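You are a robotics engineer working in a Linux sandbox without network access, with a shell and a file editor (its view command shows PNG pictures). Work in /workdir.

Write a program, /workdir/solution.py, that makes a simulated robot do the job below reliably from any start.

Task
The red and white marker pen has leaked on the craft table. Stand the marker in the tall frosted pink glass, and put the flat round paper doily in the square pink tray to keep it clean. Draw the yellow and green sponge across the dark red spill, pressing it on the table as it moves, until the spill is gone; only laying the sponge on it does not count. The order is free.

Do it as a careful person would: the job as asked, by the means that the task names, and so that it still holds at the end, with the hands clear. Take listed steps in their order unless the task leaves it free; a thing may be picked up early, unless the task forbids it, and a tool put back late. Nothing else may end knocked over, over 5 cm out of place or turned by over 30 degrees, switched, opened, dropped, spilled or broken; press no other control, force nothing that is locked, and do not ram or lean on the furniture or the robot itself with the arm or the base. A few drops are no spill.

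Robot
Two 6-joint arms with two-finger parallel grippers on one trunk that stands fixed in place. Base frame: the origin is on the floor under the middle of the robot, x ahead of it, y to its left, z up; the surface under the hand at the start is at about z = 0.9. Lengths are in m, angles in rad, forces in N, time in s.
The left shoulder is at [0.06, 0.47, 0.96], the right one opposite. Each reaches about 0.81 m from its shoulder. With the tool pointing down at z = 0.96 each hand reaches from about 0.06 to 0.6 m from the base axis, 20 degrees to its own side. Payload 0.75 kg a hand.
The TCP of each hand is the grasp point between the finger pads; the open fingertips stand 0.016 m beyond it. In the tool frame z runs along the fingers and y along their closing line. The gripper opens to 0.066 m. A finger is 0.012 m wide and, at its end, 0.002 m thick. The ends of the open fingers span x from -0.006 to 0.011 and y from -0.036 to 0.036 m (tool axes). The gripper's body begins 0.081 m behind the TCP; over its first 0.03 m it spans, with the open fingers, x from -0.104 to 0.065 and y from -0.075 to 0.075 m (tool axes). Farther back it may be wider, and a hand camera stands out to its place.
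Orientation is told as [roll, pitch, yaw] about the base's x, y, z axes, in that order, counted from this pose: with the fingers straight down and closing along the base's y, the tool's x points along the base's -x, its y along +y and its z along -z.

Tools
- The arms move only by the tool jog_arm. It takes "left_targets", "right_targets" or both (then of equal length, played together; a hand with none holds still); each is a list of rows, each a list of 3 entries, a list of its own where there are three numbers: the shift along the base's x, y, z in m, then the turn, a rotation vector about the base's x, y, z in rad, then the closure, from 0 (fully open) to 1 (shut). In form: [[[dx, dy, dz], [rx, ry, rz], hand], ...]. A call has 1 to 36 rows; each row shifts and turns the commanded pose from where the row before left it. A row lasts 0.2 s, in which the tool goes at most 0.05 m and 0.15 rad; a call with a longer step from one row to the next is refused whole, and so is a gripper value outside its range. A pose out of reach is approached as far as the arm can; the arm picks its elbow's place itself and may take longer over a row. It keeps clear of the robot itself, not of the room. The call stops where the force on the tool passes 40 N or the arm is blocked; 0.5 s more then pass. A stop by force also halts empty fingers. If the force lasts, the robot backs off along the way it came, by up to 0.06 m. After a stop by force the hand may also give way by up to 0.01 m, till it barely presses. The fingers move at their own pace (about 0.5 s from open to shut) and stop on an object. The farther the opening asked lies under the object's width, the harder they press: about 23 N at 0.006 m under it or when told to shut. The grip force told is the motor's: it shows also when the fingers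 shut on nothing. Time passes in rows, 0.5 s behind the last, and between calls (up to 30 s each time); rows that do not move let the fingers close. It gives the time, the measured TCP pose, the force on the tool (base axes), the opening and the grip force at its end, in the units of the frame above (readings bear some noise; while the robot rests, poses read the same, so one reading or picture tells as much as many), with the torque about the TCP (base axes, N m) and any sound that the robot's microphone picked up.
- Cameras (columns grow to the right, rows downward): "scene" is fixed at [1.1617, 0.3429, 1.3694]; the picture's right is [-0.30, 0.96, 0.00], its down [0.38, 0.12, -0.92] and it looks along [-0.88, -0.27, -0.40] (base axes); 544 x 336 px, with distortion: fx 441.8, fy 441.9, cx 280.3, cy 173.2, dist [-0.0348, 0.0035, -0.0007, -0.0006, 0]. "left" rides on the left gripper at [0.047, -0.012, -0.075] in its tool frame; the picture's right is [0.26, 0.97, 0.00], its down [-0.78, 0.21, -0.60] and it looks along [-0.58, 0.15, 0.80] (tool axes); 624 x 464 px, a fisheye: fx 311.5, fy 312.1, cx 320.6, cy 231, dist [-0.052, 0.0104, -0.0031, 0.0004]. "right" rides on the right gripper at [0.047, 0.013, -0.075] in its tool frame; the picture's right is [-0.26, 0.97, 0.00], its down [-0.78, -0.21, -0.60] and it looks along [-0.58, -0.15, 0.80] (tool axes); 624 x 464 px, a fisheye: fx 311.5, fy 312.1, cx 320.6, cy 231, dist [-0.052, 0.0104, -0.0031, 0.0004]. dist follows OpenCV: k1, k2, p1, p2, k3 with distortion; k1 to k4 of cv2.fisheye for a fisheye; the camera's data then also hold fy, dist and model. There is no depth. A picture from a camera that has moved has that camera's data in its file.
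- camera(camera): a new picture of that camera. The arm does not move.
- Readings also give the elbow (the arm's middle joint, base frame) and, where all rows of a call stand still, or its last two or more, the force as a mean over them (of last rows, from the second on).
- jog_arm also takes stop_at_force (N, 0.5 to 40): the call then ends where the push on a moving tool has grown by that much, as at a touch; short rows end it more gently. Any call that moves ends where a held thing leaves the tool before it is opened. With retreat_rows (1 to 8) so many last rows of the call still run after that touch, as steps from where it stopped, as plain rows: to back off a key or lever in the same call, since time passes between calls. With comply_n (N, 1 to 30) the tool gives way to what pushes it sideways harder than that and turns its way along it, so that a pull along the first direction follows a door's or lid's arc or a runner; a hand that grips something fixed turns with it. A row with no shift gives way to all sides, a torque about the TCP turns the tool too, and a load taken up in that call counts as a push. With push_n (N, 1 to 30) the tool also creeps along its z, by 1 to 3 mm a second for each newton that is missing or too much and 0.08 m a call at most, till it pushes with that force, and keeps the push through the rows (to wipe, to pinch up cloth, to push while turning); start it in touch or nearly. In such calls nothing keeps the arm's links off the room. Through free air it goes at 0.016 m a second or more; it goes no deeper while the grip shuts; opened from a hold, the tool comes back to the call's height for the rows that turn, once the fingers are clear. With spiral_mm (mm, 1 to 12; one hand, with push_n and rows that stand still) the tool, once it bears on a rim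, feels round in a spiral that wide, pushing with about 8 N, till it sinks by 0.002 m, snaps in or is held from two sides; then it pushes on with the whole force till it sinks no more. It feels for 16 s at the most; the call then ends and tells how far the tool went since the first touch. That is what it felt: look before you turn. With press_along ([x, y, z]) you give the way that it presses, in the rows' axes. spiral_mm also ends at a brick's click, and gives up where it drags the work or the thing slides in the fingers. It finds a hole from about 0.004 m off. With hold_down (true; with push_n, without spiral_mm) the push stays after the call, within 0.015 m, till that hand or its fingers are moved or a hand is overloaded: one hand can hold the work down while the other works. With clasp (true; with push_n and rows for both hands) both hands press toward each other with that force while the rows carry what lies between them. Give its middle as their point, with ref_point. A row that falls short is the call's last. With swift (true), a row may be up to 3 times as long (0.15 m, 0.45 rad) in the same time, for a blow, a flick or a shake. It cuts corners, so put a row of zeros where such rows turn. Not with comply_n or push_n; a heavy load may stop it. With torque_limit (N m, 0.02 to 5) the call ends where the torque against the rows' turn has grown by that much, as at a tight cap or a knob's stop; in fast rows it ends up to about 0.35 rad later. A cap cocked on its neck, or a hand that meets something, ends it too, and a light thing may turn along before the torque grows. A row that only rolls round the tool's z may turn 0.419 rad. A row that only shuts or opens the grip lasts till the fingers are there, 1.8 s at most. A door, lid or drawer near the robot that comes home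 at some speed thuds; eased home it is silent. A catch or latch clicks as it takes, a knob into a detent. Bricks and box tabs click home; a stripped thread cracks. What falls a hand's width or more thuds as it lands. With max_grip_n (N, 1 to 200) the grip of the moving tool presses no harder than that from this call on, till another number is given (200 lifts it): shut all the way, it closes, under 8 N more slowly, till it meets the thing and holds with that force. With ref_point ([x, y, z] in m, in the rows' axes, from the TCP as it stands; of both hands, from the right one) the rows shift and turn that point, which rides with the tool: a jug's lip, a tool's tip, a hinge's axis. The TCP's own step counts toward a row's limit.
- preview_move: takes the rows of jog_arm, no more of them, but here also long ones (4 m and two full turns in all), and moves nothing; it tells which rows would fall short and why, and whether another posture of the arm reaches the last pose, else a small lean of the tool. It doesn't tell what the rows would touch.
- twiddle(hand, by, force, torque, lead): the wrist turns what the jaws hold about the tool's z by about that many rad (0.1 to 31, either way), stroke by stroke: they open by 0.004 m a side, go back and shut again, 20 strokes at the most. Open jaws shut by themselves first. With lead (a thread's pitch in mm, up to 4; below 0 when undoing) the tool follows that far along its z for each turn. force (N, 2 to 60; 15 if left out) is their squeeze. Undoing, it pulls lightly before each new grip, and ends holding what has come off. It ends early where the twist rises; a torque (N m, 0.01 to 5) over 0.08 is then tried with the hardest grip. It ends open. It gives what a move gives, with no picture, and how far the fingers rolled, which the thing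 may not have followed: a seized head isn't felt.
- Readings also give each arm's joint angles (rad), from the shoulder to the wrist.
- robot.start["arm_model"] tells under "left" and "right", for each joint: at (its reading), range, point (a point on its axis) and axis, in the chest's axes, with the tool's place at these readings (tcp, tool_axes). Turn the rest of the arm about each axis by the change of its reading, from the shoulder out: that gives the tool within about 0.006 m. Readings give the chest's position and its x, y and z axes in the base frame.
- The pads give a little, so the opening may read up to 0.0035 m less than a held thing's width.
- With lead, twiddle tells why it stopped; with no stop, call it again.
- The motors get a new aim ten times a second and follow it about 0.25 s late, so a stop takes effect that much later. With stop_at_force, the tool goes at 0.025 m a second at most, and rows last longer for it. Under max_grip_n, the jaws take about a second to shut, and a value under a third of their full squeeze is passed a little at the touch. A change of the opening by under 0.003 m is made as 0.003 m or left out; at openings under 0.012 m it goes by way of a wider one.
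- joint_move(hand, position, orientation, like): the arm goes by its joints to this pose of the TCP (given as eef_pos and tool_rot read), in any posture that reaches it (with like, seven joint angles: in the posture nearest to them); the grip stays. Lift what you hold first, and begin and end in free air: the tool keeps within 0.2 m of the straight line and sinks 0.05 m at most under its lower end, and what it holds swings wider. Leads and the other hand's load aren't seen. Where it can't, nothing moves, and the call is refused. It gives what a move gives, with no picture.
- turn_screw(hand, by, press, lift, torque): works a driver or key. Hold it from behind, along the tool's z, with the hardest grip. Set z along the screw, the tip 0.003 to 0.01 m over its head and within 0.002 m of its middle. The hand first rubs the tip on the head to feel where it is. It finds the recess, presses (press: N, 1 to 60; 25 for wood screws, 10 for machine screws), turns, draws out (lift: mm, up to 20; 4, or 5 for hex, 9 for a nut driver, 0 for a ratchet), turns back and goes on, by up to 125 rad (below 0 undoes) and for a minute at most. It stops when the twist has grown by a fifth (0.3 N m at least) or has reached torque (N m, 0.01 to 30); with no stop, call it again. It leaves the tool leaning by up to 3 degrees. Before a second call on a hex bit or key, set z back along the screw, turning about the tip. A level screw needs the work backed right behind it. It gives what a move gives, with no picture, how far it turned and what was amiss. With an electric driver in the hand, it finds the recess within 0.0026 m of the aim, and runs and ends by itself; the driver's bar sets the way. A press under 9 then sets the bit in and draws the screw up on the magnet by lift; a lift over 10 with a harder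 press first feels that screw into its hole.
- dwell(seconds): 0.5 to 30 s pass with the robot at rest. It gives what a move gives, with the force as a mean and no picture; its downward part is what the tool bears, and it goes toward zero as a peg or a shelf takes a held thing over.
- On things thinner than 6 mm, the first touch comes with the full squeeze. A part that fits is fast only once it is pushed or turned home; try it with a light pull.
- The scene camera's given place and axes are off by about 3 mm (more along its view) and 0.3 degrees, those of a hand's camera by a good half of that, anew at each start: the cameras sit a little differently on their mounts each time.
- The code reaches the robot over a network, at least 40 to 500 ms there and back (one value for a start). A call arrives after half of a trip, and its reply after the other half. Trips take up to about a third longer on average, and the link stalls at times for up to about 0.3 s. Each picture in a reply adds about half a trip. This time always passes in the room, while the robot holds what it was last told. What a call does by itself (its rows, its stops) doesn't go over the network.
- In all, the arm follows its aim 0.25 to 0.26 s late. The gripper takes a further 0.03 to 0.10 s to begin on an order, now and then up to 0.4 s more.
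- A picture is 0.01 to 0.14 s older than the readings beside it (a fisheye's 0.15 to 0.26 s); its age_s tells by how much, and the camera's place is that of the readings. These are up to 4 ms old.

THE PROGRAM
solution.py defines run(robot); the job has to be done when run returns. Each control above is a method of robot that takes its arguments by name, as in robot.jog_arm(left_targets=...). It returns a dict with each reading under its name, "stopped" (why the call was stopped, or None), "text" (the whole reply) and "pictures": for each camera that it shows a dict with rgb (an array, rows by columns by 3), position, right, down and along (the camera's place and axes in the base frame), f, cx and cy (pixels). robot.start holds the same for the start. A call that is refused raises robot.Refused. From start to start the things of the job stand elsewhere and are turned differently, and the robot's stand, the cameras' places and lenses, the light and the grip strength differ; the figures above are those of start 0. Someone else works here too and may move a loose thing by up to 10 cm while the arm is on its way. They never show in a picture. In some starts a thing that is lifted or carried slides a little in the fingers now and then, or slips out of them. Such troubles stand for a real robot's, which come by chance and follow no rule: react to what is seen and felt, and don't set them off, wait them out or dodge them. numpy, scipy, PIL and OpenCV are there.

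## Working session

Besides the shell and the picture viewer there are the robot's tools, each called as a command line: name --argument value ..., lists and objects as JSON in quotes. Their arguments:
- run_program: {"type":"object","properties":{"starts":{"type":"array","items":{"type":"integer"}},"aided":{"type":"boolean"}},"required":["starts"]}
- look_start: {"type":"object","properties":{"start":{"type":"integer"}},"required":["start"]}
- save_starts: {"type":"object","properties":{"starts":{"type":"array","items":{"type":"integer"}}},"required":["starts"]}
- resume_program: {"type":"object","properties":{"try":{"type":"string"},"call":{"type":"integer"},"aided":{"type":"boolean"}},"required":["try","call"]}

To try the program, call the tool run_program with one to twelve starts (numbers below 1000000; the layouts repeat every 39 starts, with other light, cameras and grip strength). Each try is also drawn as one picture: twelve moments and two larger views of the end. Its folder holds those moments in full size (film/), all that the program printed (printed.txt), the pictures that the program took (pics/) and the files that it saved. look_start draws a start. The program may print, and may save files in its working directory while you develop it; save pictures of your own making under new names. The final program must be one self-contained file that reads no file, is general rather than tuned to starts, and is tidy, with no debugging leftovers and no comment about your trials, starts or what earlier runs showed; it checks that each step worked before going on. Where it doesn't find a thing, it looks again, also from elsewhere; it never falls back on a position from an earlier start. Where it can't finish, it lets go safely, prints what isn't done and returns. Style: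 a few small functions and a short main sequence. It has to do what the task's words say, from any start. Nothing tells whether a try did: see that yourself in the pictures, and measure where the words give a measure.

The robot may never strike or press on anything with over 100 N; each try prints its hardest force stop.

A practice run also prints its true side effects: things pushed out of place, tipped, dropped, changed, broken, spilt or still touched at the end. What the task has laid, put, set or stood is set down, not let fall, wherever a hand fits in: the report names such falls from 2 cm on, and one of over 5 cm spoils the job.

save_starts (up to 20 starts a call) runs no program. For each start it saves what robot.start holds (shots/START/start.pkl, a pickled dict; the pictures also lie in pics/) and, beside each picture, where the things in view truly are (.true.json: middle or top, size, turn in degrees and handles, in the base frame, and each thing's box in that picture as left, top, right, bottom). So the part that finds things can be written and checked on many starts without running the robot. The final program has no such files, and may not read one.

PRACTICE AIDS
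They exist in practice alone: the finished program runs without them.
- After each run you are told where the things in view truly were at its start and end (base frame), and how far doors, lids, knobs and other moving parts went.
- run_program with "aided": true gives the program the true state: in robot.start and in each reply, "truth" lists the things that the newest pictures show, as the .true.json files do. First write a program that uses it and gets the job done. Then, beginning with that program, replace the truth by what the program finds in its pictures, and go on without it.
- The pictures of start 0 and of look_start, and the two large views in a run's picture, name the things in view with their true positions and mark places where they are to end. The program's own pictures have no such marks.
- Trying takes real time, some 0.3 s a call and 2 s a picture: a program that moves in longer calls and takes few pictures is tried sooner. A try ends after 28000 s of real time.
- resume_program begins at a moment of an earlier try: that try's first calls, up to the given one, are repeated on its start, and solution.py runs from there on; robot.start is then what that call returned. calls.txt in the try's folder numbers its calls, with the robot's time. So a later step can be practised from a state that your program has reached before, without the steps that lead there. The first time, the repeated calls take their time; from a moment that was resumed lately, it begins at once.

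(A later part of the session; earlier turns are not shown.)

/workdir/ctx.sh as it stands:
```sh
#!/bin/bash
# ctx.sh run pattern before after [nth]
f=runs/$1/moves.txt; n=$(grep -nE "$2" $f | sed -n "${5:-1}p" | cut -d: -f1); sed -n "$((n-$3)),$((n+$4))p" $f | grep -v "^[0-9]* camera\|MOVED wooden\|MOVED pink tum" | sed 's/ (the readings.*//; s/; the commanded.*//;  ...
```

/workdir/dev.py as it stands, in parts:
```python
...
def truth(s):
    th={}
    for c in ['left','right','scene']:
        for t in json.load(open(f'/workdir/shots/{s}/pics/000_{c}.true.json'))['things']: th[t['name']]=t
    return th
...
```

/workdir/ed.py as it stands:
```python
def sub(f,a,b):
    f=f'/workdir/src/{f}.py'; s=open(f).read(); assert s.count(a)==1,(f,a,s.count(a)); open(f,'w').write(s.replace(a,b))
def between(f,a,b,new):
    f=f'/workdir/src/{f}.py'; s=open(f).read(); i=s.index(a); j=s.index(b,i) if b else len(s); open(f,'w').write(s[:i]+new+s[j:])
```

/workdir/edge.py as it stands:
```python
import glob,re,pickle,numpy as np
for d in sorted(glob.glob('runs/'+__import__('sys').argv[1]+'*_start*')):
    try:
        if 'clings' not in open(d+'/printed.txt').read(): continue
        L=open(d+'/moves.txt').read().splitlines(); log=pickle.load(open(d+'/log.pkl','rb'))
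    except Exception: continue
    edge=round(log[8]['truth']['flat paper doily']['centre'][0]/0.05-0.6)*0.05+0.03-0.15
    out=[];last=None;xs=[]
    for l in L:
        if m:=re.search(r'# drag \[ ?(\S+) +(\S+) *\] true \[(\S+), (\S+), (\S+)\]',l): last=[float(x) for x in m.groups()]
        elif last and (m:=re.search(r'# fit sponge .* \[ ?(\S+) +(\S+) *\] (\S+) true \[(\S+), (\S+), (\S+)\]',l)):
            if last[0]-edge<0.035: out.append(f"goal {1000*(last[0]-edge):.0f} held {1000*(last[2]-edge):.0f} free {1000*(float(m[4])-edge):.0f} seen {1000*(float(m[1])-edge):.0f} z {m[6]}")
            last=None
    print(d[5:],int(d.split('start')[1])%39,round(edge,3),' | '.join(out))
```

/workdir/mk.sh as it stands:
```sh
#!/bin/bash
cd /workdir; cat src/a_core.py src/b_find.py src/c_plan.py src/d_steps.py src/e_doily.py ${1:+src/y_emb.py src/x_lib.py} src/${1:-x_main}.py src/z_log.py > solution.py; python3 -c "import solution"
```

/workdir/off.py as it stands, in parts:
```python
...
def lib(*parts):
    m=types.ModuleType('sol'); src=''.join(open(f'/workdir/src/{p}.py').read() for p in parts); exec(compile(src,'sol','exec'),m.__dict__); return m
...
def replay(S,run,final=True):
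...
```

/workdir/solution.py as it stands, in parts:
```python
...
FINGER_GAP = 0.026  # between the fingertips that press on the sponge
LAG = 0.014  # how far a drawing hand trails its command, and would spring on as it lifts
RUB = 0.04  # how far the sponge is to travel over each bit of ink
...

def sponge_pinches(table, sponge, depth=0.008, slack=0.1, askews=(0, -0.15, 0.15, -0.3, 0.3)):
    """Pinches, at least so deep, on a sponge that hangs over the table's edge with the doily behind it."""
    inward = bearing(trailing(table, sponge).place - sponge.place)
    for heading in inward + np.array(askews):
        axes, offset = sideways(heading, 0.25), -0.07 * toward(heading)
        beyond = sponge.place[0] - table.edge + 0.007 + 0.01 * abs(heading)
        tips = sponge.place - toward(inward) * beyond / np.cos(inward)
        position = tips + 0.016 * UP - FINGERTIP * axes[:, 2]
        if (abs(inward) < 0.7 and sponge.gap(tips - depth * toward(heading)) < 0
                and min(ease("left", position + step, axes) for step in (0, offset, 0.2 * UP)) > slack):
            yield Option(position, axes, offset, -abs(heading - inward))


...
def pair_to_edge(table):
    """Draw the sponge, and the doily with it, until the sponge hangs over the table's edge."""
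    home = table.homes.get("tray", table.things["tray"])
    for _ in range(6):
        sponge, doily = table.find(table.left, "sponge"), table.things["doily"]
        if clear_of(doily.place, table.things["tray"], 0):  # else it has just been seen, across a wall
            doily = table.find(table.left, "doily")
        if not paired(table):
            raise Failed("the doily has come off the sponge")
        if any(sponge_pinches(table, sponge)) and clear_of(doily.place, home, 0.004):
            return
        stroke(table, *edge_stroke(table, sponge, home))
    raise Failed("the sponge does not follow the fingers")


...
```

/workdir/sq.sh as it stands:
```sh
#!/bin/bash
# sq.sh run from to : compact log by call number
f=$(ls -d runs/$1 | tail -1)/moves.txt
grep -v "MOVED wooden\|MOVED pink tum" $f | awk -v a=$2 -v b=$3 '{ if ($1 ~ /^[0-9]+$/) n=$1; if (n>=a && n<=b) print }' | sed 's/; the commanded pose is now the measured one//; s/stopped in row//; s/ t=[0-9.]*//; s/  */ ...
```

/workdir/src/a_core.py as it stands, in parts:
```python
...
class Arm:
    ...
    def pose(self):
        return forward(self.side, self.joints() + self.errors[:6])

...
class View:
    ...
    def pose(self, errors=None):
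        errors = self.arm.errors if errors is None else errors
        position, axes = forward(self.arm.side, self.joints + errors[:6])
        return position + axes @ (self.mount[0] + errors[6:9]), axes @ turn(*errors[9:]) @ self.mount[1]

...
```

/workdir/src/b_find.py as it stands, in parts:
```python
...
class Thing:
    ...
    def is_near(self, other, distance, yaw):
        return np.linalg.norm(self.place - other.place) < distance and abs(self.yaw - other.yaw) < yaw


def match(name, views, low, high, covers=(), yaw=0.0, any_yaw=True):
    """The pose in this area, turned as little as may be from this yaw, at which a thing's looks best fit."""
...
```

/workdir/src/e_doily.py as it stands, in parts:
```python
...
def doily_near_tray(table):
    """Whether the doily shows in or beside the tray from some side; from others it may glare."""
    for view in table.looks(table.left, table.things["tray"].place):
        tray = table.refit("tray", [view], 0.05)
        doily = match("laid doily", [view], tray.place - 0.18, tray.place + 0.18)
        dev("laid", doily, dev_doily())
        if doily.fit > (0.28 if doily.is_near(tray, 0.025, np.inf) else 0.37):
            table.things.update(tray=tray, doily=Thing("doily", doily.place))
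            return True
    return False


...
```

View /workdir/pics/v.png

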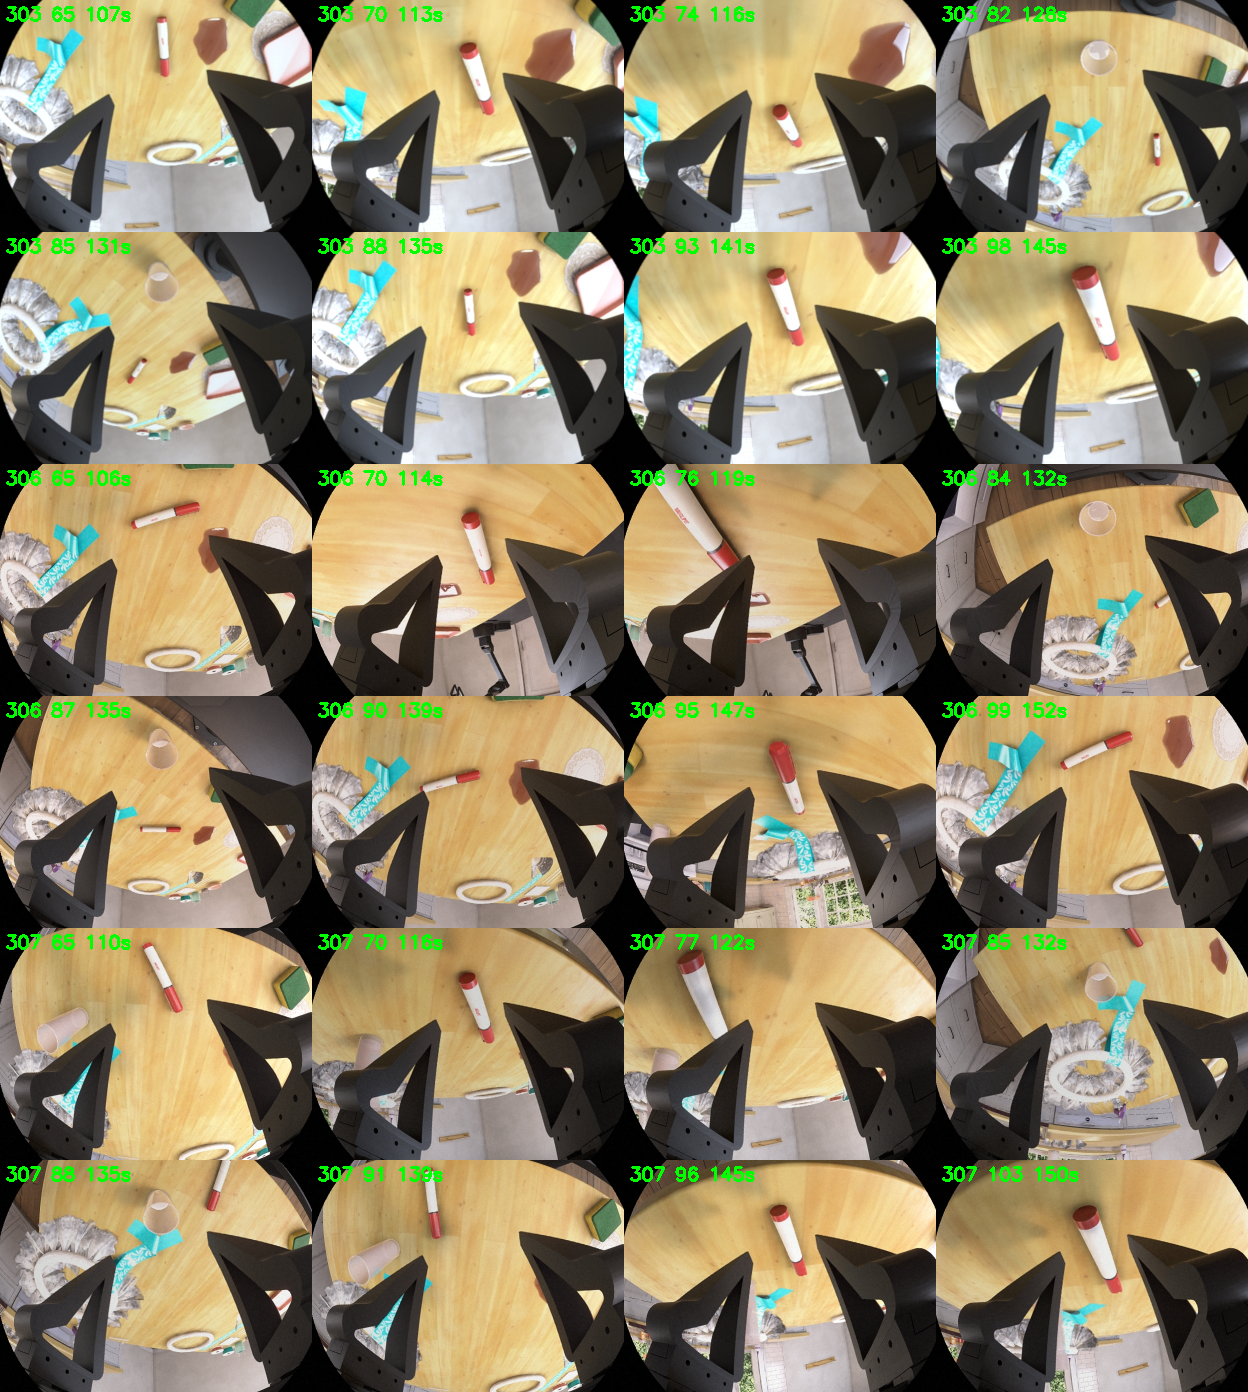

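run_program --starts '[311,307]' --aided true

```text
start 311: the program ran to its end; ended at 485 s after 348 calls; force stops 0; side effects: none; picture: runs/058_start311/film.png
truly, at the start (base frame, m): marker pen middle [0.433, -0.238, 0.909], turned 143.0 degrees; pink tumbler top [0.546, -0.304, 0.909], turned -143.0 degrees; flat paper doily middle [0.43, 0.05, 0.9], its own corners [[0.479, 0.119, 0.9], [0.361, 0.099, 0.9], [0.381, -0.02, 0.901], [0.5, 0.001, 0.9]], 100% lying open; doily tray middle [0.492, 0.306, 0.911], turned -129.0 degrees; sponge middle [0.323, -0.006, 0.916]; frosted glass middle [0.546, -0.304, 0.958], turned -143.0 degrees; hanging ribbon middle [0.632, -0.457, 0.921], its own corners [[0.531, -0.392, 0.9], [0.554, -0.362, 0.9], [0.582, -0.497, 0.9], [0.546, -0.488, 0.9]], 54% lying open
truly, at the end (base frame, m): marker pen middle [0.433, -0.238, 0.909], turned 143.0 degrees; pink tumbler top [0.546, -0.304, 0.909], turned -143.0 degrees; flat paper doily middle [0.439, 0.299, 0.916], its own corners [[0.509, 0.345, 0.904], [0.393, 0.369, 0.926], [0.369, 0.252, 0.928], [0.485, 0.228, 0.912]], 100% lying open; doily tray middle [0.492, 0.306, 0.911], turned -129.0 degrees; sponge middle [0.317, 0.286, 0.928]; frosted glass middle [0.546, -0.304, 0.958], turned -143.0 degrees
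The doily clings to the sponge: the two are moved together, and the sponge stays on the tray's rim
Could not first: the doily does not lie in the tray
NOT DONE: first
Could not second: the doily was not found
Could not second: the doily was not found
NOT DONE: second

start 307: the program ran to its end; ended at 456 s after 325 calls; force stops 0; side effects: none; picture: runs/058_start307/film.png
truly, at the start (base frame, m): marker pen middle [0.394, -0.342, 0.909], turned 32.0 degrees; pink tumbler top [0.485, -0.51, 0.909], turned -46.0 degrees; flat paper doily middle [0.43, 0.0, 0.9], its own corners [[0.479, 0.069, 0.9], [0.361, 0.049, 0.9], [0.381, -0.07, 0.902], [0.5, -0.049, 0.9]], 100% lying open; doily tray middle [0.54, 0.19, 0.911], turned -92.0 degrees; sponge middle [0.34, -0.059, 0.916]; frosted glass middle [0.485, -0.51, 0.958], turned -46.0 degrees; hanging ribbon middle [0.632, -0.507, 0.921], its own corners [[0.531, -0.442, 0.9], [0.554, -0.412, 0.9], [0.582, -0.547, 0.9], [0.546, -0.538, 0.9]], 54% lying open
truly, at the end (base frame, m): marker pen middle [0.394, -0.342, 0.909], turned 32.0 degrees; pink tumbler top [0.485, -0.51, 0.909], turned -46.0 degrees; flat paper doily middle [0.554, 0.196, 0.908], its own corners [[0.609, 0.26, 0.904], [0.489, 0.252, 0.91], [0.5, 0.133, 0.923], [0.618, 0.14, 0.904]], 100% lying open; doily tray middle [0.556, 0.194, 0.911], turned -89.0 degrees; sponge middle [0.46, 0.147, 0.938]; frosted glass middle [0.485, -0.51, 0.958], turned -46.0 degrees; pinched doily middle [0.762, 0.041, 0.917], its own corners [[0.734, 0.07, 0.951], [0.805, 0.072, 0.906], [0.815, 0.061, 0.913], [0.722, 0.071, 0.942]], 31% lying open; bead dish middle [0.84, 0.34, 0.917], turned -180.0 degrees; wooden craft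 stick middle [0.86, 0.227, 0.901], turned -180.0 degrees; wooden craft stick middle [0.86, 0.2, 0.901], turned 178.0 degrees; wooden craft stick middle [0.86, 0.254, 0.901], turned -178.0 degrees
The doily clings to the sponge: the two are moved together, and the sponge stays on the tray's rim
Could not first: the doily does not lie in the tray
NOT DONE: first
```

```bash
cd /workdir; grep -n "# laid\|# back\|fit doily\|fit sponge" runs/058_start311/moves.txt | tail -22 | cut -c1-170; grep -n "# laid\|# back\|fit doily\|fit sponge" runs/058_start307/moves.txt | sed -n '/back/,$p' | cut -c1-170 | head -24; python3 edge.py 058
```

```text
159:   # fit doily 1 0.13 fit 0.55 [ 0.448 -0.039] 0 true [0.444, -0.042, 0.9]  
168:   # fit sponge 1 0 fit 0.56 [ 0.332 -0.052] -3 true [0.325, -0.055, 0.916]  
169:   # fit sponge 1 0.05 fit 0.56 [ 0.332 -0.052] -3 true [0.325, -0.055, 0.916]  
195:   # fit sponge 1 0.13 fit 0.73 [ 0.296 -0.047] -12 true [0.293, -0.051, 0.916]  
199:   # fit doily 1 0.13 fit 0.65 [ 0.416 -0.051] 0 true [0.412, -0.055, 0.9]  
205:   # fit sponge 1 0.13 fit 0.67 [ 0.296 -0.05 ] -12 true [0.293, -0.051, 0.916]  
209:   # fit doily 1 0.13 fit 0.64 [ 0.417 -0.052] 0 true [0.412, -0.055, 0.9]  
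269:   # back true [0.317, 0.286, 0.928]   [-0.053 -0.007  0.016] top 0.929 open 1.0 z [0.904, 0.926, 0.928, 0.912]
271:   # back true [0.317, 0.286, 0.928]   [-0.053 -0.007  0.016] top 0.929 open 1.0 z [0.904, 0.926, 0.928, 0.912]
273:   # back true [0.317, 0.286, 0.928]   [-0.053 -0.007  0.016] top 0.929 open 1.0 z [0.904, 0.926, 0.928, 0.912]
279:   # laid laid doily [-0.053 -0.007  0.016] top 0.929 open 1.0 z [0.904, 0.926, 0.928, 0.912] fit 0.35 [0.438 0.307] 0 
284:   # laid laid doily [-0.053 -0.007  0.016] top 0.929 open 1.0 z [0.904, 0.926, 0.928, 0.912] fit 0.27 [0.343 0.415] 0 
289:   # laid laid doily [-0.053 -0.007  0.016] top 0.929 open 1.0 z [0.904, 0.926, 0.928, 0.912] fit 0.37 [0.431 0.309] 0 
298:   # laid laid doily [-0.053 -0.007  0.016] top 0.929 open 1.0 z [0.904, 0.926, 0.928, 0.912] fit 0.23 [0.465 0.48 ] 0 
303:   # laid laid doily [-0.053 -0.007  0.016] top 0.929 open 1.0 z [0.904, 0.926, 0.928, 0.912] fit 0.28 [0.343 0.415] 0 
308:   # laid laid doily [-0.053 -0.007  0.016] top 0.929 open 1.0 z [0.904, 0.926, 0.928, 0.912] fit 0.27 [0.34  0.203] 0 
312:   # fit doily 1 0.13 fit 0.10 [0.431 0.304] 0 true [0.439, 0.299, 0.916]  
316:   # fit doily 2 0.13 fit 0.16 [0.434 0.303] 0 true [0.439, 0.299, 0.916]  
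320:   # fit doily 3 0.13 fit 0.20 [0.433 0.303] 0 true [0.439, 0.299, 0.916]  
379:   # laid laid doily [-0.053 -0.007  0.016] top 0.929 open 1.0 z [0.904, 0.926, 0.928, 0.912] fit 0.24 [0.434 0.307] 0 
384:   # laid laid doily [-0.053 -0.007  0.016] top 0.929 open 1.0 z [0.904, 0.926, 0.928, 0.912] fit 0.26 [0.34  0.417] 0 
389:   # laid laid doily [-0.053 -0.007  0.016] top 0.929 open 1.0 z [0.904, 0.926, 0.928, 0.912] fit 0.26 [0.333 0.195] 0 
274:   # back true [0.413, 0.109, 0.93]   [-0.033 -0.035  0.017] top 0.931 open 1.0 z [0.904, 0.922, 0.93, 0.921]
277:   # back true [0.413, 0.109, 0.93]   [-0.033 -0.035  0.017] top 0.931 open 1.0 z [0.904, 0.922, 0.93, 0.921]
279:   # back true [0.413, 0.109, 0.93]   [-0.033 -0.035  0.017] top 0.931 open 1.0 z [0.904, 0.922, 0.93, 0.921]
285:   # laid laid doily [-0.033 -0.035  0.017] top 0.931 open 1.0 z [0.904, 0.922, 0.93, 0.921] fit 0.43 [0.516 0.155] 0 
294:   # laid laid doily [-0.033 -0.035  0.017] top 0.931 open 1.0 z [0.904, 0.922, 0.93, 0.921] fit 0.43 [0.517 0.155] 0 
298:   # fit sponge 1 0.13 fit 0.58 [0.411 0.11 ] -47 true [0.413, 0.109, 0.93]  
305:   # fit sponge 1 0 fit 0.53 [0.404 0.109] -51 true [0.413, 0.109, 0.93]  
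306:   # fit sponge 1 0.05 fit 0.53 [0.404 0.108] -51 true [0.413, 0.109, 0.93]  
344:   # fit sponge 1 0.13 fit 0.73 [0.329 0.019] -81 true [0.326, 0.018, 0.916]  
350:   # fit doily 1 0.13 fit 0.78 [0.436 0.009] 0 true [0.434, 0.007, 0.9]  
356:   # fit sponge 1 0.13 fit 0.73 [0.329 0.019] -82 true [0.326, 0.018, 0.916]  
360:   # fit doily 1 0.13 fit 0.78 [0.437 0.008] 0 true [0.434, 0.007, 0.9]  
367:   # fit sponge 1 0 fit 0.61 [0.331 0.02 ] -81 true [0.326, 0.018, 0.916]  
368:   # fit sponge 1 0.05 fit 0.61 [0.331 0.02 ] -81 true [0.326, 0.018, 0.916]  
390:   # fit sponge 1 0.13 fit 0.73 [0.289 0.013] -88 true [0.287, 0.012, 0.916]  
396:   # fit doily 1 0.13 fit 0.82 [ 0.396 -0.01 ] 0 true [0.393, -0.012, 0.9]  
402:   # fit sponge 1 0.13 fit 0.71 [0.289 0.013] -88 true [0.287, 0.012, 0.916]  
406:   # fit doily 1 0.13 fit 0.78 [ 0.397 -0.01 ] 0 true [0.393, -0.012, 0.9]  
466:   # back true [0.46, 0.147, 0.938]   [-0.002  0.002  0.008] top 0.925 open 1.0 z [0.904, 0.91, 0.923, 0.904]
470:   # back true [0.46, 0.147, 0.938]   [-0.002  0.002  0.008] top 0.925 open 1.0 z [0.904, 0.91, 0.923, 0.904]
472:   # back true [0.46, 0.147, 0.938]   [-0.002  0.002  0.008] top 0.925 open 1.0 z [0.904, 0.91, 0.923, 0.904]
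478:   # laid laid doily [-0.002  0.002  0.008] top 0.925 open 1.0 z [0.904, 0.91, 0.923, 0.904] fit 0.53 [0.556 0.199] 0 
058_start307 34 0.28 goal 9 held 3 free 7 seen 9 z 0.917 | goal 9 held 7 free 7 seen 9 z 0.916
058_start311 38 0.28 goal 16 held 13 free 13 seen 16 z 0.916
```

```bash
cd /workdir; cat > t.py <<'E'
from off import *
from multiprocessing import Pool
S=lib('a_core','b_find')
def one(run):
    arms,views=replay(S,run); out=[]
    for v in views[16:]:
        t=np.array(v.truth['doily tray']['centre']); d=np.array(v.truth['flat paper doily']['centre'])
        place,axes=v.pose(); to=t-place
        if v.arm.side=='left' and not v.arm.load and np.linalg.norm((t-d)[:2])>0.2 and 0.22<np.linalg.norm(to)<0.4 and to@axes[:,2]/np.linalg.norm(to)>0.8 and len(out)<2:
            out.append(round(S.match('laid doily',[v],t-0.08,t+0.08).fit,2))
    return out
runs=sorted(os.path.basename(d) for p in ('046','049','053','055') for d in glob.glob(f'runs/{p}_*'))
with Pool(2) as p: r=sorted(x for o in p.map(one,runs) for x in o)
print(len(r),[float(x) for x in r[-12:]])
E
time python3 t.py
```

```text
54 [0.18, 0.18, 0.18, 0.18, 0.19, 0.19, 0.19, 0.19, 0.2, 0.2, 0.2, 0.21]
real	1m5.359s
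user	2m3.210s
sys	0m2.261s
```

```bash
cd /workdir; python3 - <<'E'
from ed import *
sub('e_doily','doily.is_near(tray, 0.025, np.inf)','doily.is_near(tray, 0.08, np.inf)')
E
cp -r src src_v8; ./mk.sh; (time python3 mock.py 0) 2>&1 | tail -12 | cut -c1-200; ./mk.sh
```

```text
31  calls 208 y[(-0.04)]  in 0.17>0.17 D tray[0.04 0.1 ] r tray[-0.04 -0.1 ] Wrrrr | limit 0.2 glass 0.027
32  calls 202 y[(0.09)]  in 0.01>0.14 D tray[0.01 0.03] r tray[-0.01 -0.03] Wrrrl | limit 0.19 glass 0.025
33  calls 149 y[(0.05)]  in 0.23>0.23 DWrrrr | limit 0.18 glass 0.119
34  calls 232 y[]  in 0.07>0.14 rWrrrrrDrr | limit 0.2 glass 0.071
35  calls 257 y[]  in 0.14>0.14  tray[0.02 0.06] rWrrrrDrr tray[-0.02 -0.06]  | limit 0.2 glass 0.036
36  calls 215 y[(0.22)]  in 0.15>0.15 D tray[0.04 0.1 ] l tray[-0.04 -0.1 ] Wlllll | limit 0.2 glass 0.07
37  calls 199 y[]  in 0.04>0.14 rWrrrDrr | limit 0.2 glass 0.063
38  calls 231 y[]  in 0.11>0.14 lWrrrrrDrr | limit 0.16 glass 0.063

real	0m50.481s
user	1m37.463s
sys	0m0.147s
```

run_program --starts '[315,320,346,347,349,350,385,389]' --aided false

```text
start 315: the program ran to its end; ended at 775 s after 498 calls; force stops 0; side effects: none; picture: runs/059_start315/film.png
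truly, at the start (base frame, m): marker pen middle [0.342, -0.314, 0.909], turned -150.0 degrees; pink tumbler top [0.427, -0.43, 0.909], turned 79.0 degrees; flat paper doily middle [0.38, -0.001, 0.9], its own corners [[0.428, 0.069, 0.9], [0.31, 0.048, 0.9], [0.331, -0.07, 0.904], [0.449, -0.049, 0.9]], 100% lying open; doily tray middle [0.424, 0.119, 0.911], turned -145.0 degrees; sponge middle [0.337, -0.088, 0.917]; frosted glass middle [0.427, -0.43, 0.958], turned 79.0 degrees; hanging ribbon middle [0.582, -0.507, 0.921], its own corners [[0.481, -0.442, 0.9], [0.504, -0.412, 0.9], [0.532, -0.547, 0.9], [0.496, -0.538, 0.9]], 54% lying open
truly, at the end (base frame, m): marker pen middle [0.423, -0.431, 0.976], turned -62.0 degrees; pink tumbler top [0.427, -0.43, 0.909], turned 78.0 degrees; flat paper doily middle [0.432, 0.119, 0.907], its own corners [[0.514, 0.095, 0.905], [0.456, 0.2, 0.904], [0.352, 0.144, 0.914], [0.408, 0.038, 0.913]], 100% lying open; doily tray middle [0.425, 0.12, 0.911], turned -145.0 degrees; sponge middle [0.34, 0.134, 0.931]; frosted glass middle [0.427, -0.43, 0.958], turned 78.0 degrees; hanging ribbon middle [0.582, -0.507, 0.921], its own corners [[0.481, -0.442, 0.9], [0.504, -0.412, 0.9], [0.532, -0.547, 0.9], [0.496, -0.538, 0.9]], 54% lying open
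The doily clings to the sponge: the two are moved together, and the sponge stays on the tray's rim

start 320: the program ran to its end; ended at 590 s after 401 calls; force stops 0; side effects: none; picture: runs/059_start320/film.png
truly, at the start (base frame, m): marker pen middle [0.442, -0.29, 0.909], turned -137.0 degrees; pink tumbler top [0.326, -0.346, 0.909], turned 173.0 degrees; flat paper doily middle [0.43, 0.05, 0.9], its own corners [[0.479, 0.12, 0.9], [0.36, 0.099, 0.9], [0.382, -0.02, 0.902], [0.5, 0.001, 0.9]], 100% lying open; doily tray middle [0.483, 0.241, 0.911], turned 61.0 degrees; sponge middle [0.348, -0.031, 0.916]; frosted glass middle [0.326, -0.346, 0.958], turned 173.0 degrees; hanging ribbon middle [0.632, -0.457, 0.921], its own corners [[0.531, -0.392, 0.9], [0.554, -0.362, 0.9], [0.582, -0.497, 0.9], [0.546, -0.488, 0.9]], 54% lying open
truly, at the end (base frame, m): marker pen middle [0.325, -0.345, 0.976], turned -36.0 degrees; pink tumbler top [0.326, -0.346, 0.909], turned 173.0 degrees; flat paper doily middle [0.487, 0.243, 0.905], its own corners [[0.563, 0.281, 0.904], [0.448, 0.318, 0.905], [0.413, 0.204, 0.916], [0.526, 0.167, 0.904]], 100% lying open; doily tray middle [0.485, 0.242, 0.911], turned 60.0 degrees; sponge middle [0.385, 0.215, 0.941]; frosted glass middle [0.326, -0.346, 0.958], turned 173.0 degrees
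The doily clings to the sponge: the two are moved together, and the sponge stays on the tray's rim

start 346: the program ran to its end; ended at 567 s after 443 calls; force stops 0; side effects: none; picture: runs/059_start346/film.png
truly, at the start (base frame, m): marker pen middle [0.394, -0.342, 0.909], turned 32.0 degrees; pink tumbler top [0.485, -0.51, 0.909], turned -46.0 degrees; flat paper doily middle [0.43, 0.0, 0.9], its own corners [[0.479, 0.069, 0.9], [0.361, 0.049, 0.9], [0.381, -0.07, 0.902], [0.5, -0.049, 0.9]], 100% lying open; doily tray middle [0.54, 0.19, 0.911], turned -92.0 degrees; sponge middle [0.34, -0.059, 0.916]; frosted glass middle [0.485, -0.51, 0.958], turned -46.0 degrees
truly, at the end (base frame, m): marker pen middle [0.482, -0.508, 0.976], turned -81.0 degrees; pink tumbler top [0.485, -0.51, 0.909], turned -46.0 degrees; flat paper doily middle [0.547, 0.189, 0.905], its own corners [[0.6, 0.256, 0.904], [0.481, 0.243, 0.907], [0.495, 0.124, 0.913], [0.613, 0.136, 0.904]], 100% lying open; doily tray middle [0.541, 0.191, 0.911], turned -92.0 degrees; sponge middle [0.461, 0.139, 0.938]; frosted glass middle [0.485, -0.51, 0.958], turned -46.0 degrees
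Could not stand the marker in the glass: the marker is no longer under the fingers
Could not stand the marker in the glass: the right arm stopped in row 4 (right hand): the held thing left the tool; the commanded pose is now the measured one
The doily clings to the sponge: the two are moved together, and the sponge stays on the tray's rim

start 347: the program ran to its end; ended at 670 s after 512 calls; force stops 0; side effects: none; picture: runs/059_start347/film.png
truly, at the start (base frame, m): marker pen middle [0.423, -0.233, 0.909], turned -161.0 degrees; pink tumbler top [0.309, -0.39, 0.909], turned 31.0 degrees; flat paper doily middle [0.38, 0.05, 0.9], its own corners [[0.429, 0.119, 0.9], [0.311, 0.099, 0.9], [0.331, -0.02, 0.9], [0.45, 0.001, 0.9]], 100% lying open; doily tray middle [0.382, 0.235, 0.911], turned 142.0 degrees; sponge middle [0.281, -0.027, 0.916]; frosted glass middle [0.309, -0.39, 0.958], turned 31.0 degrees; hanging ribbon middle [0.582, -0.457, 0.921], its own corners [[0.481, -0.392, 0.9], [0.504, -0.362, 0.9], [0.532, -0.497, 0.9], [0.496, -0.488, 0.9]], 54% lying open
truly, at the end (base frame, m): marker pen middle [0.307, -0.395, 0.976], turned -38.0 degrees; pink tumbler top [0.309, -0.39, 0.909], turned 31.0 degrees; flat paper doily middle [0.384, 0.235, 0.905], its own corners [[0.461, 0.271, 0.904], [0.347, 0.311, 0.905], [0.308, 0.198, 0.908], [0.421, 0.158, 0.904]], 100% lying open; doily tray middle [0.381, 0.233, 0.911], turned 142.0 degrees; sponge middle [0.271, 0.216, 0.942]; frosted glass middle [0.309, -0.39, 0.958], turned 31.0 degrees; hanging ribbon middle [0.582, -0.457, 0.921], its own corners [[0.481, -0.392, 0.9], [0.504, -0.362, 0.9], [0.532, -0.497, 0.9], [0.496, -0.488, 0.9]], 54% lying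 open
The doily clings to the sponge: the two are moved together, and the sponge stays on the tray's rim

start 349: the program ran to its end; ended at 596 s after 444 calls; force stops 0; side effects: none; picture: runs/059_start349/film.png
truly, at the start (base frame, m): marker pen middle [0.322, -0.267, 0.909], turned -24.0 degrees; pink tumbler top [0.283, -0.372, 0.909], turned -27.0 degrees; flat paper doily middle [0.38, 0.05, 0.9], its own corners [[0.429, 0.119, 0.9], [0.311, 0.099, 0.9], [0.331, -0.019, 0.902], [0.45, 0.001, 0.9]], 100% lying open; doily tray middle [0.379, 0.35, 0.911], turned -79.0 degrees; sponge middle [0.31, -0.053, 0.916]; frosted glass middle [0.283, -0.372, 0.958], turned -27.0 degrees; hanging ribbon middle [0.582, -0.457, 0.921], its own corners [[0.481, -0.392, 0.9], [0.504, -0.362, 0.9], [0.532, -0.497, 0.9], [0.496, -0.488, 0.9]], 54% lying open
truly, at the end (base frame, m): marker pen middle [0.284, -0.372, 0.976], turned -38.0 degrees; pink tumbler top [0.283, -0.372, 0.909], turned -28.0 degrees; flat paper doily middle [0.386, 0.352, 0.905], its own corners [[0.451, 0.408, 0.904], [0.331, 0.416, 0.907], [0.323, 0.297, 0.911], [0.442, 0.288, 0.904]], 100% lying open; doily tray middle [0.379, 0.35, 0.911], turned -79.0 degrees; sponge middle [0.302, 0.271, 0.937]; frosted glass middle [0.283, -0.372, 0.958], turned -28.0 degrees; hanging ribbon middle [0.582, -0.457, 0.921], its own corners [[0.481, -0.392, 0.9], [0.504, -0.362, 0.9], [0.532, -0.497, 0.9], [0.496, -0.488, 0.9]], 54% lying open
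The doily clings to the sponge: the two are moved together, and the sponge stays on the tray's rim

start 350: the program ran to its end; ended at 558 s after 399 calls; force stops 0; side effects: none; picture: runs/059_start350/film.png
truly, at the start (base frame, m): marker pen middle [0.433, -0.238, 0.909], turned 143.0 degrees; pink tumbler top [0.546, -0.304, 0.909], turned -143.0 degrees; flat paper doily middle [0.43, 0.05, 0.9], its own corners [[0.479, 0.119, 0.9], [0.361, 0.099, 0.9], [0.381, -0.02, 0.901], [0.5, 0.001, 0.9]], 100% lying open; doily tray middle [0.492, 0.306, 0.911], turned -129.0 degrees; sponge middle [0.323, -0.006, 0.916]; frosted glass middle [0.546, -0.304, 0.958], turned -143.0 degrees
truly, at the end (base frame, m): marker pen middle [0.539, -0.308, 0.976], turned -49.0 degrees; pink tumbler top [0.546, -0.304, 0.909], turned -143.0 degrees; flat paper doily middle [0.497, 0.308, 0.907], its own corners [[0.567, 0.356, 0.904], [0.449, 0.378, 0.909], [0.428, 0.261, 0.92], [0.544, 0.238, 0.904]], 100% lying open; doily tray middle [0.492, 0.306, 0.911], turned -129.0 degrees; sponge middle [0.38, 0.293, 0.938]; frosted glass middle [0.546, -0.304, 0.958], turned -143.0 degrees
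The doily clings to the sponge: the two are moved together, and the sponge stays on the tray's rim

start 385: the program ran to its end; ended at 872 s after 559 calls; force stops 0; side effects: none; picture: runs/059_start385/film.png
truly, at the start (base frame, m): marker pen middle [0.394, -0.342, 0.909], turned 32.0 degrees; pink tumbler top [0.485, -0.51, 0.909], turned -46.0 degrees; flat paper doily middle [0.43, 0.0, 0.9], its own corners [[0.479, 0.069, 0.9], [0.361, 0.049, 0.9], [0.381, -0.07, 0.902], [0.5, -0.049, 0.9]], 100% lying open; doily tray middle [0.54, 0.19, 0.911], turned -92.0 degrees; sponge middle [0.34, -0.059, 0.916]; frosted glass middle [0.485, -0.51, 0.958], turned -46.0 degrees
truly, at the end (base frame, m): marker pen middle [0.48, -0.509, 0.976], turned -80.0 degrees; pink tumbler top [0.485, -0.51, 0.909], turned -46.0 degrees; flat paper doily middle [0.547, 0.188, 0.906], its own corners [[0.601, 0.254, 0.904], [0.481, 0.242, 0.908], [0.494, 0.124, 0.919], [0.612, 0.134, 0.904]], 100% lying open; doily tray middle [0.542, 0.191, 0.911], turned -92.0 degrees; sponge middle [0.457, 0.137, 0.938]; frosted glass middle [0.485, -0.51, 0.958], turned -46.0 degrees
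The doily clings to the sponge: the two are moved together, and the sponge stays on the tray's rim

start 389: the program ran to its end; ended at 649 s after 399 calls; force stops 0; side effects: none; picture: runs/059_start389/film.png
truly, at the start (base frame, m): marker pen middle [0.433, -0.238, 0.909], turned 143.0 degrees; pink tumbler top [0.546, -0.304, 0.909], turned -143.0 degrees; flat paper doily middle [0.43, 0.05, 0.9], its own corners [[0.479, 0.119, 0.9], [0.361, 0.099, 0.9], [0.381, -0.02, 0.901], [0.5, 0.001, 0.9]], 100% lying open; doily tray middle [0.492, 0.306, 0.911], turned -129.0 degrees; sponge middle [0.323, -0.006, 0.916]; frosted glass middle [0.546, -0.304, 0.958], turned -143.0 degrees
truly, at the end (base frame, m): marker pen middle [0.545, -0.307, 0.976], turned -40.0 degrees; pink tumbler top [0.546, -0.304, 0.909], turned -143.0 degrees; flat paper doily middle [0.499, 0.311, 0.907], its own corners [[0.567, 0.361, 0.904], [0.449, 0.38, 0.908], [0.431, 0.262, 0.918], [0.548, 0.242, 0.904]], 100% lying open; doily tray middle [0.492, 0.306, 0.911], turned -129.0 degrees; sponge middle [0.383, 0.293, 0.938]; frosted glass middle [0.546, -0.304, 0.958], turned -143.0 degrees
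The doily clings to the sponge: the two are moved together, and the sponge stays on the tray's rim
```

```bash
cd /workdir; cat ends.py; W=140 ./ctx.sh 059_start346 "left the tool" 6 5; ./sq.sh 059_start385 100 560 "# fit (sponge|doily|tray) [0-9]+ 0.13|stains|laid" 70 | awk '{printf "%s; ", $0} END {print ""}' | sed 's/ # fit//g; s/ 0.13 fit//g' | cut -c1-2200; python3 ends.py 059
```

```text
import glob,sys,cv2,os
from dev import sheet
ds=[d for a in sys.argv[1:] for d in sorted(glob.glob(f'runs/{a}*'))]; ims=[]
for d in ds:
    f=sorted(glob.glob(d+'/film/*.png'))[-1]; im=cv2.imread(f); ims.append(im[150:336])
sheet(ims,3,'pics/v.png',[d.split('start')[1] for d in ds],rgb=False)
96 r 2 [0.3073 -0.4478 0.9464] [0.38 0.22 -0.9 ] F [-1.3 -1.8 5.8] w 0.045 0.1 
 # fit marker 1 0 fit 0.56 [0.362 -0.418] 32 
98 r 3 [0.3077 -0.4491 0.9229] [0.38 0.21 -0.9 ] F [0.6 1.3 8.4] w 0.045 0.0 
99 r 4 [0.3075 -0.4496 0.9218] [0.38 0.21 -0.9 ] F [-3.7 2.1 4.2] w 0.0155 32.1 
100 r 3 [0.3046 -0.4491 0.9614] [0.35 0.22 -0.91] F [1.9 0.6 -10.2] w 0.0155 31.7 
101 r 5 [0.3902 -0.4509 0.9724] [0.36 0.22 -0.91] F [3.7 -2.8 2.2] w 0.0 25.1 row 4 (right hand): the held thing left the tool
102 r 4 [0.3902 -0.4504 0.9725] [0.36 0.22 -0.91] F [1.1 0.5 0.7] w 0.025 0.1 
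103 r 4 [0.3675 -0.4619 1.0179] [0.34 0.23 -0.91] F [0.5 1.3 -9.5] w 0.025 0.1 
104 r 4 [0.3674 -0.4638 1.02 ] [0.34 0.22 -0.91] F [-0.6 -1.2 -9.8] w 0.066 0.1 
105 r 3 [0.3685 -0.4649 1.1224] [0.35 0.22 -0.91] F [-3.5 1.3 -8.8] w 0.066 0.1 
106 r 6 [0.28 -0.451 1.2053] [0.02 -0.01 -1. ] F [-9.7 -3.0 -14.0] w 0.066 0.0 
 doily 1 0.82 [0.433 0.002] 0 ;  tray 1 0.77 [0.54 0.19] -2 ;  sponge 1 0.76 [0.327 -0.09 ] -42 ;  doily 1 0.78 [0.415 -0.029] 0 ;  sponge 1 0.76 [0.326 -0.09 ] -42 ;  # stains [(1493 [0.515 -0.158])];  sponge 1 0.78 [0.509 -0.143] 49 ;  doily 1 0.75 [0.449 -0.053] 0 ;  sponge 1 0.76 [0.59 -0.111] 54 ;  doily 1 0.73 [0.521 -0.026] 0 ;  sponge 1 0.79 [0.462 -0.18 ] 52 ;  doily 1 0.82 [0.395 -0.094] 0 ;  sponge 1 0.79 [0.542 -0.189] 53 ;  doily 1 0.78 [0.474 -0.104] 0 ;  sponge 1 0.78 [0.542 -0.19 ] 53 ;  sponge 1 0.79 [0.348 -0.111] -29 ;  doily 1 0.77 [0.424 -0.035] 0 ;  sponge 1 0.79 [0.337 -0.094] -42 ;  doily 1 0.75 [0.426 -0.034] 0 ;  # stains [];  sponge 1 0.73 [0.337 -0.093] -42 ;  doily 1 0.81 [0.427 -0.032] 0 ;  sponge 1 0.78 [0.33 -0.013] -84 ;  doily 1 0.78 [0.437 -0.031] 0 ;  sponge 1 0.72 [0.329 -0.013] -84 ;  doily 1 0.74 [0.437 -0.029] 0 ;  sponge 1 0.77 [0.295 -0.008] -83 ;  doily 1 0.81 [0.403 -0.023] 0 ;  sponge 1 0.73 [0.295 -0.008] -83 ;  doily 1 0.78 [0.404 -0.022] 0 ;  sponge 1 0.77 [0.294 -0.007] -83 ;  doily 1 0.81 [0.402 -0.023] 0 ;  sponge 1 0.72 [0.294 -0.008] -83 ;  doily 1 0.79 [0.403 -0.022] 0 ;  sponge 1 0.77 [0.295 -0.007] -83 ;  doily 1 0.81 [0.403 -0.023] 0 ;  sponge 1 0.73 [0.294 -0.008] -83 ;  doily 1 0.79 [0.403 -0.022] 0 ;  sponge 1 0.77 [0.293 -0.008] -81 ;  doily 1 0.80 [0.401 -0.022] 0 ;  sponge 1 0.72 [0.293 -0.008] -82 ;  doily 1 0.80 [0.402 -0.021] 0 ;  # laid laid doily fit 0.64 [0.549 0.19 ] 0 ; 
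```

View /workdir/pics/v.png

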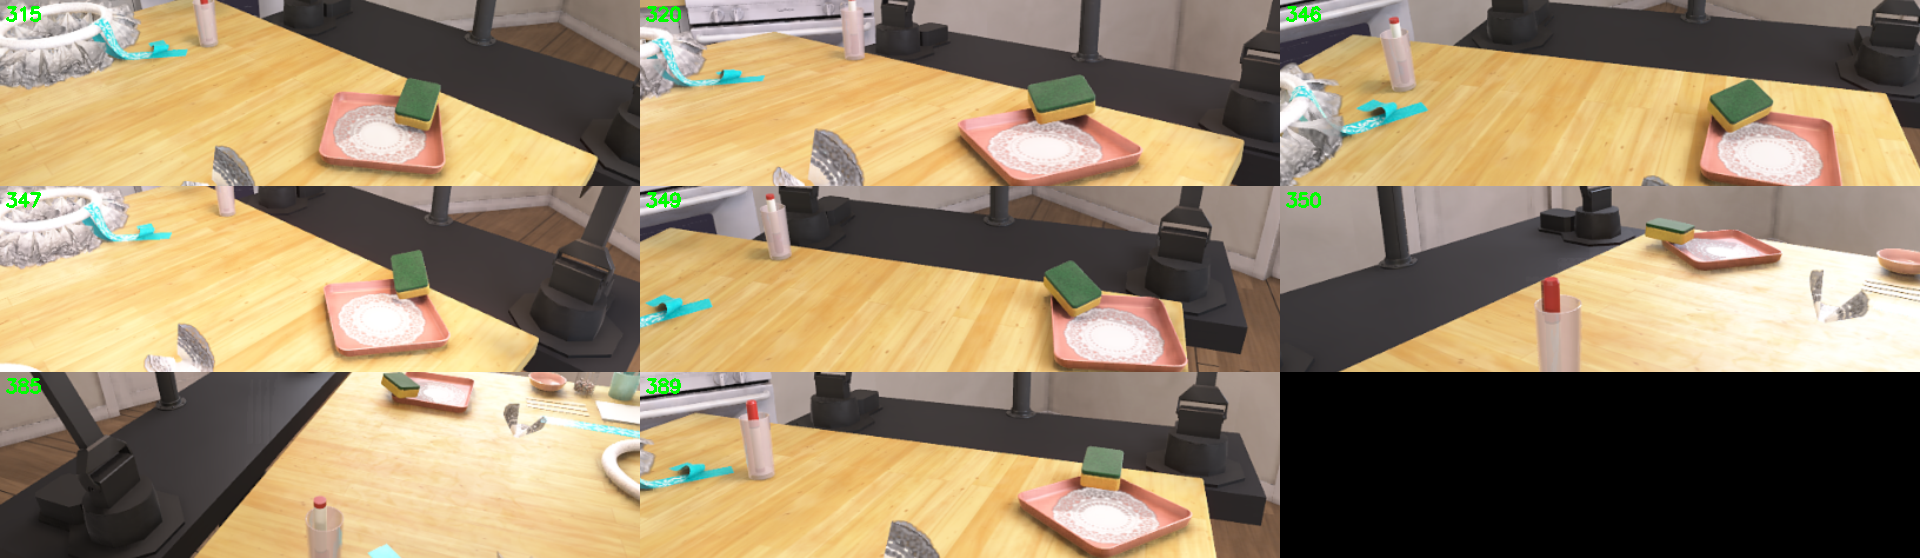

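```bash
cd /workdir; n=$(grep -c "# drag" runs/059_start385/moves.txt); W=110 ./ctx.sh 059_start385 "# drag" 9 3 $n; echo; W=110 ./ctx.sh 059_start385 "# drag" 7 3 $((n-2));  echo; W=110 ./ctx.sh 059_start385 "# drag" 7 3 $((n-6))
```

```text
490 r 2 [0.3246 -0.0003 0.9662] [0.29 0.03 -0.96] F [1.9 7.6 6.7] w 0.0255 0.0 
491 r 1 [0.3247 -0.0007 0.9651] [0.29 0.03 -0.96] F [-5.4 -8.9 -1.9] w 0.0255 0.1 
492 r 1 [0.3241 -0.0004 0.9671] [0.29 0.03 -0.96] F [-5.7 -16.1 -4.9] w 0.0255 0.1 
493 r 3 [0.3261 0.002 0.948 ] [0.3 0.04 -0.95] F [3.2 6.1 7.2] w 0.0255 0.0 
494 r 1 [0.3259 0.0021 0.9454] [0.3 0.04 -0.95] F [-0.1 -1.9 4.0] w 0.0255 0.0 
495 r 1 [0.325 0.0007 0.9426] [0.29 0.03 -0.96] F [5.2 8.5 8.2] w 0.0255 0.1 
496 r 1 [0.321 -0.0007 0.9364] [0.29 0.03 -0.96] F [13.2 21.2 7.8] w 0.0255 0.1 
 # drag [0.289 -0.01 ] 
497 r 1 [0.3157 0.0001 0.9394] [0.29 0.04 -0.95] F [12.8 21.1 5.6] w 0.0255 0.2 
 # drag [0.289 -0.01 ] 
498 r 1 [0.3205 0.0019 0.9464] [0.29 0.06 -0.96] F [-8.7 -20.4 -3.6] w 0.0255 0.0 
499 r 3 [0.3215 0.0035 1. ] [0.29 0.05 -0.96] F [-7.7 -17.5 -8.0] w 0.0255 0.1 
500 r 4 [0.3214 0.0037 1.001 ] [0.29 0.05 -0.96] F [-4.6 -11.5 -5.8] w 0.0655 0.0 

458 r 1 [0.3235 0.002 0.9661] [0.29 0.04 -0.96] F [-1.8 -5.5 -3.8] w 0.0255 0.1 
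459 r 3 [0.3229 0.0051 0.9522] [0.3 0.06 -0.95] F [5.3 12.0 4.5] w 0.0255 0.1 
460 r 2 [0.3228 0.0033 0.9453] [0.3 0.05 -0.95] F [3.7 7.9 3.6] w 0.0255 0.1 
461 r 1 [0.3224 0.002 0.9447] [0.29 0.05 -0.95] F [-5.4 -10.3 -2.6] w 0.0255 0.0 
462 r 1 [0.3198 0.0009 0.9424] [0.29 0.04 -0.96] F [9.6 17.1 6.1] w 0.0255 0.0 
 # drag [0.289 -0.01 ] 
463 r 1 [0.3174 0.0006 0.9404] [0.3 0.04 -0.95] F [11.3 22.0 5.4] w 0.0255 0.0 
 # drag [0.289 -0.01 ] 
464 r 1 [0.3231 0.0032 0.9465] [0.29 0.06 -0.95] F [-8.8 -20.2 -4.0] w 0.0255 0.0 
465 r 3 [0.3249 0.0045 1.0024] [0.29 0.05 -0.95] F [-8.9 -19.6 -7.9] w 0.0255 0.0 
466 r 4 [0.3237 0.0048 1.0042] [0.29 0.05 -0.96] F [-9.3 -18.8 -7.6] w 0.0655 0.0 

393 r 1 [0.3608 -0.0167 0.9459] [0.29 0.03 -0.96] F [-9.3 -18.5 -3.9] w 0.0255 0.1 
394 r 1 [0.3607 -0.0163 0.946 ] [0.29 0.03 -0.96] F [-5.5 -13.3 -0.8] w 0.0255 0.1 
395 r 2 [0.3499 -0.0142 0.9393] [0.3 0.03 -0.95] F [15.0 18.1 8.3] w 0.0255 0.1 
 # drag [0.311 -0.012] 
396 r 3 [0.3136 -0.0078 0.9406] [0.29 0.04 -0.96] F [12.9 18.8 5.8] w 0.0255 0.0 
 # drag [0.289 -0.01 ] 
397 r 1 [0.3139 -0.0079 0.9414] [0.29 0.04 -0.96] F [7.7 13.6 1.7] w 0.0255 0.1 
 # drag [0.289 -0.01 ] 
398 r 1 [0.3212 -0.0103 0.945 ] [0.28 0.05 -0.96] F [-7.0 -11.9 -4.4] w 0.0255 0.0 
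399 r 3 [0.3232 -0.0088 0.9966] [0.28 0.03 -0.96] F [-4.8 -9.1 -8.5] w 0.0255 0.1 
400 r 4 [0.3226 -0.0087 0.9977] [0.27 0.04 -0.96] F [1.5 5.8 -1.9] w 0.0655 0.0 
```

```bash
cd /workdir; python3 - <<'E'
from ed import *
sub('d_steps','LAG = 0.014 ','LAG = 0.01 ')
sub('e_doily','def sponge_pinches(table, sponge, depth=0.008,','def sponge_pinches(table, sponge, depth=0.004,')
sub('e_doily','''    for _ in range(6):
        sponge, doily = table.find''','''    for depth in (0.008, 0.008, 0.008, 0.006, 0.005, 0.004):  # if it comes no farther, a shallower pinch will do
        sponge, doily = table.find''')
sub('e_doily','if any(sponge_pinches(table, sponge)) and','if any(sponge_pinches(table, sponge, depth)) and')
E
./mk.sh; L=3,8,34,35,37,38 python3 mock.py 0 2>&1 | cut -c1-150; ./final.sh; cp solution.py final_v2.py; cp -r src src_v9
```

```text
 3  calls 251 y[]  in 0.06>0.14  tray[0.12 0.05]  r[ 0.3  -0.09] W r[ 0.47 -0.12]  r[ 0.4  -0.17]  r[ 0.5  -0.15]  r[ 0.41 -0.23]  r[ 0.3  -0.09] D r[
 8  calls 237 y[]  in 0.20>0.20  r[ 0.33 -0.06] W r[ 0.52 -0.09]  r[ 0.45 -0.18]  r[ 0.6  -0.09]  r[ 0.46 -0.13]  r[ 0.34 -0.06] D r[ 0.33 -0.06]  r[ 
34  calls 232 y[]  in 0.07>0.14  r[ 0.33 -0.09] W r[ 0.51 -0.14]  r[ 0.58 -0.12]  r[ 0.42 -0.2 ]  r[ 0.6  -0.17]  r[ 0.34 -0.09] D r[ 0.33 -0.01]  r[ 
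35  calls 257 y[]  in 0.14>0.14  tray[0.02 0.06]  r[ 0.28 -0.06] W r[ 0.47 -0.1 ]  r[ 0.38 -0.21]  r[ 0.52 -0.07]  r[ 0.28 -0.06] D r[ 0.29 -0.06]  r[
37  calls 199 y[]  in 0.04>0.14  r[ 0.28 -0.07] W r[ 0.5  -0.09]  r[ 0.38 -0.19]  r[ 0.28 -0.07] D r[ 0.29 -0.06]  r[ 0.25 -0.06]  | limit 0.2 glass 0
38  calls 231 y[]  in 0.11>0.14  l[ 0.32 -0.06] W r[ 0.51 -0.1 ]  r[ 0.6  -0.07]  r[ 0.46 -0.13]  r[ 0.55 -0.13]  r[ 0.34 -0.06] D r[ 0.34 -0.04]  r[ 
1327 lines
big match 27
big pen_in_hand 26
```

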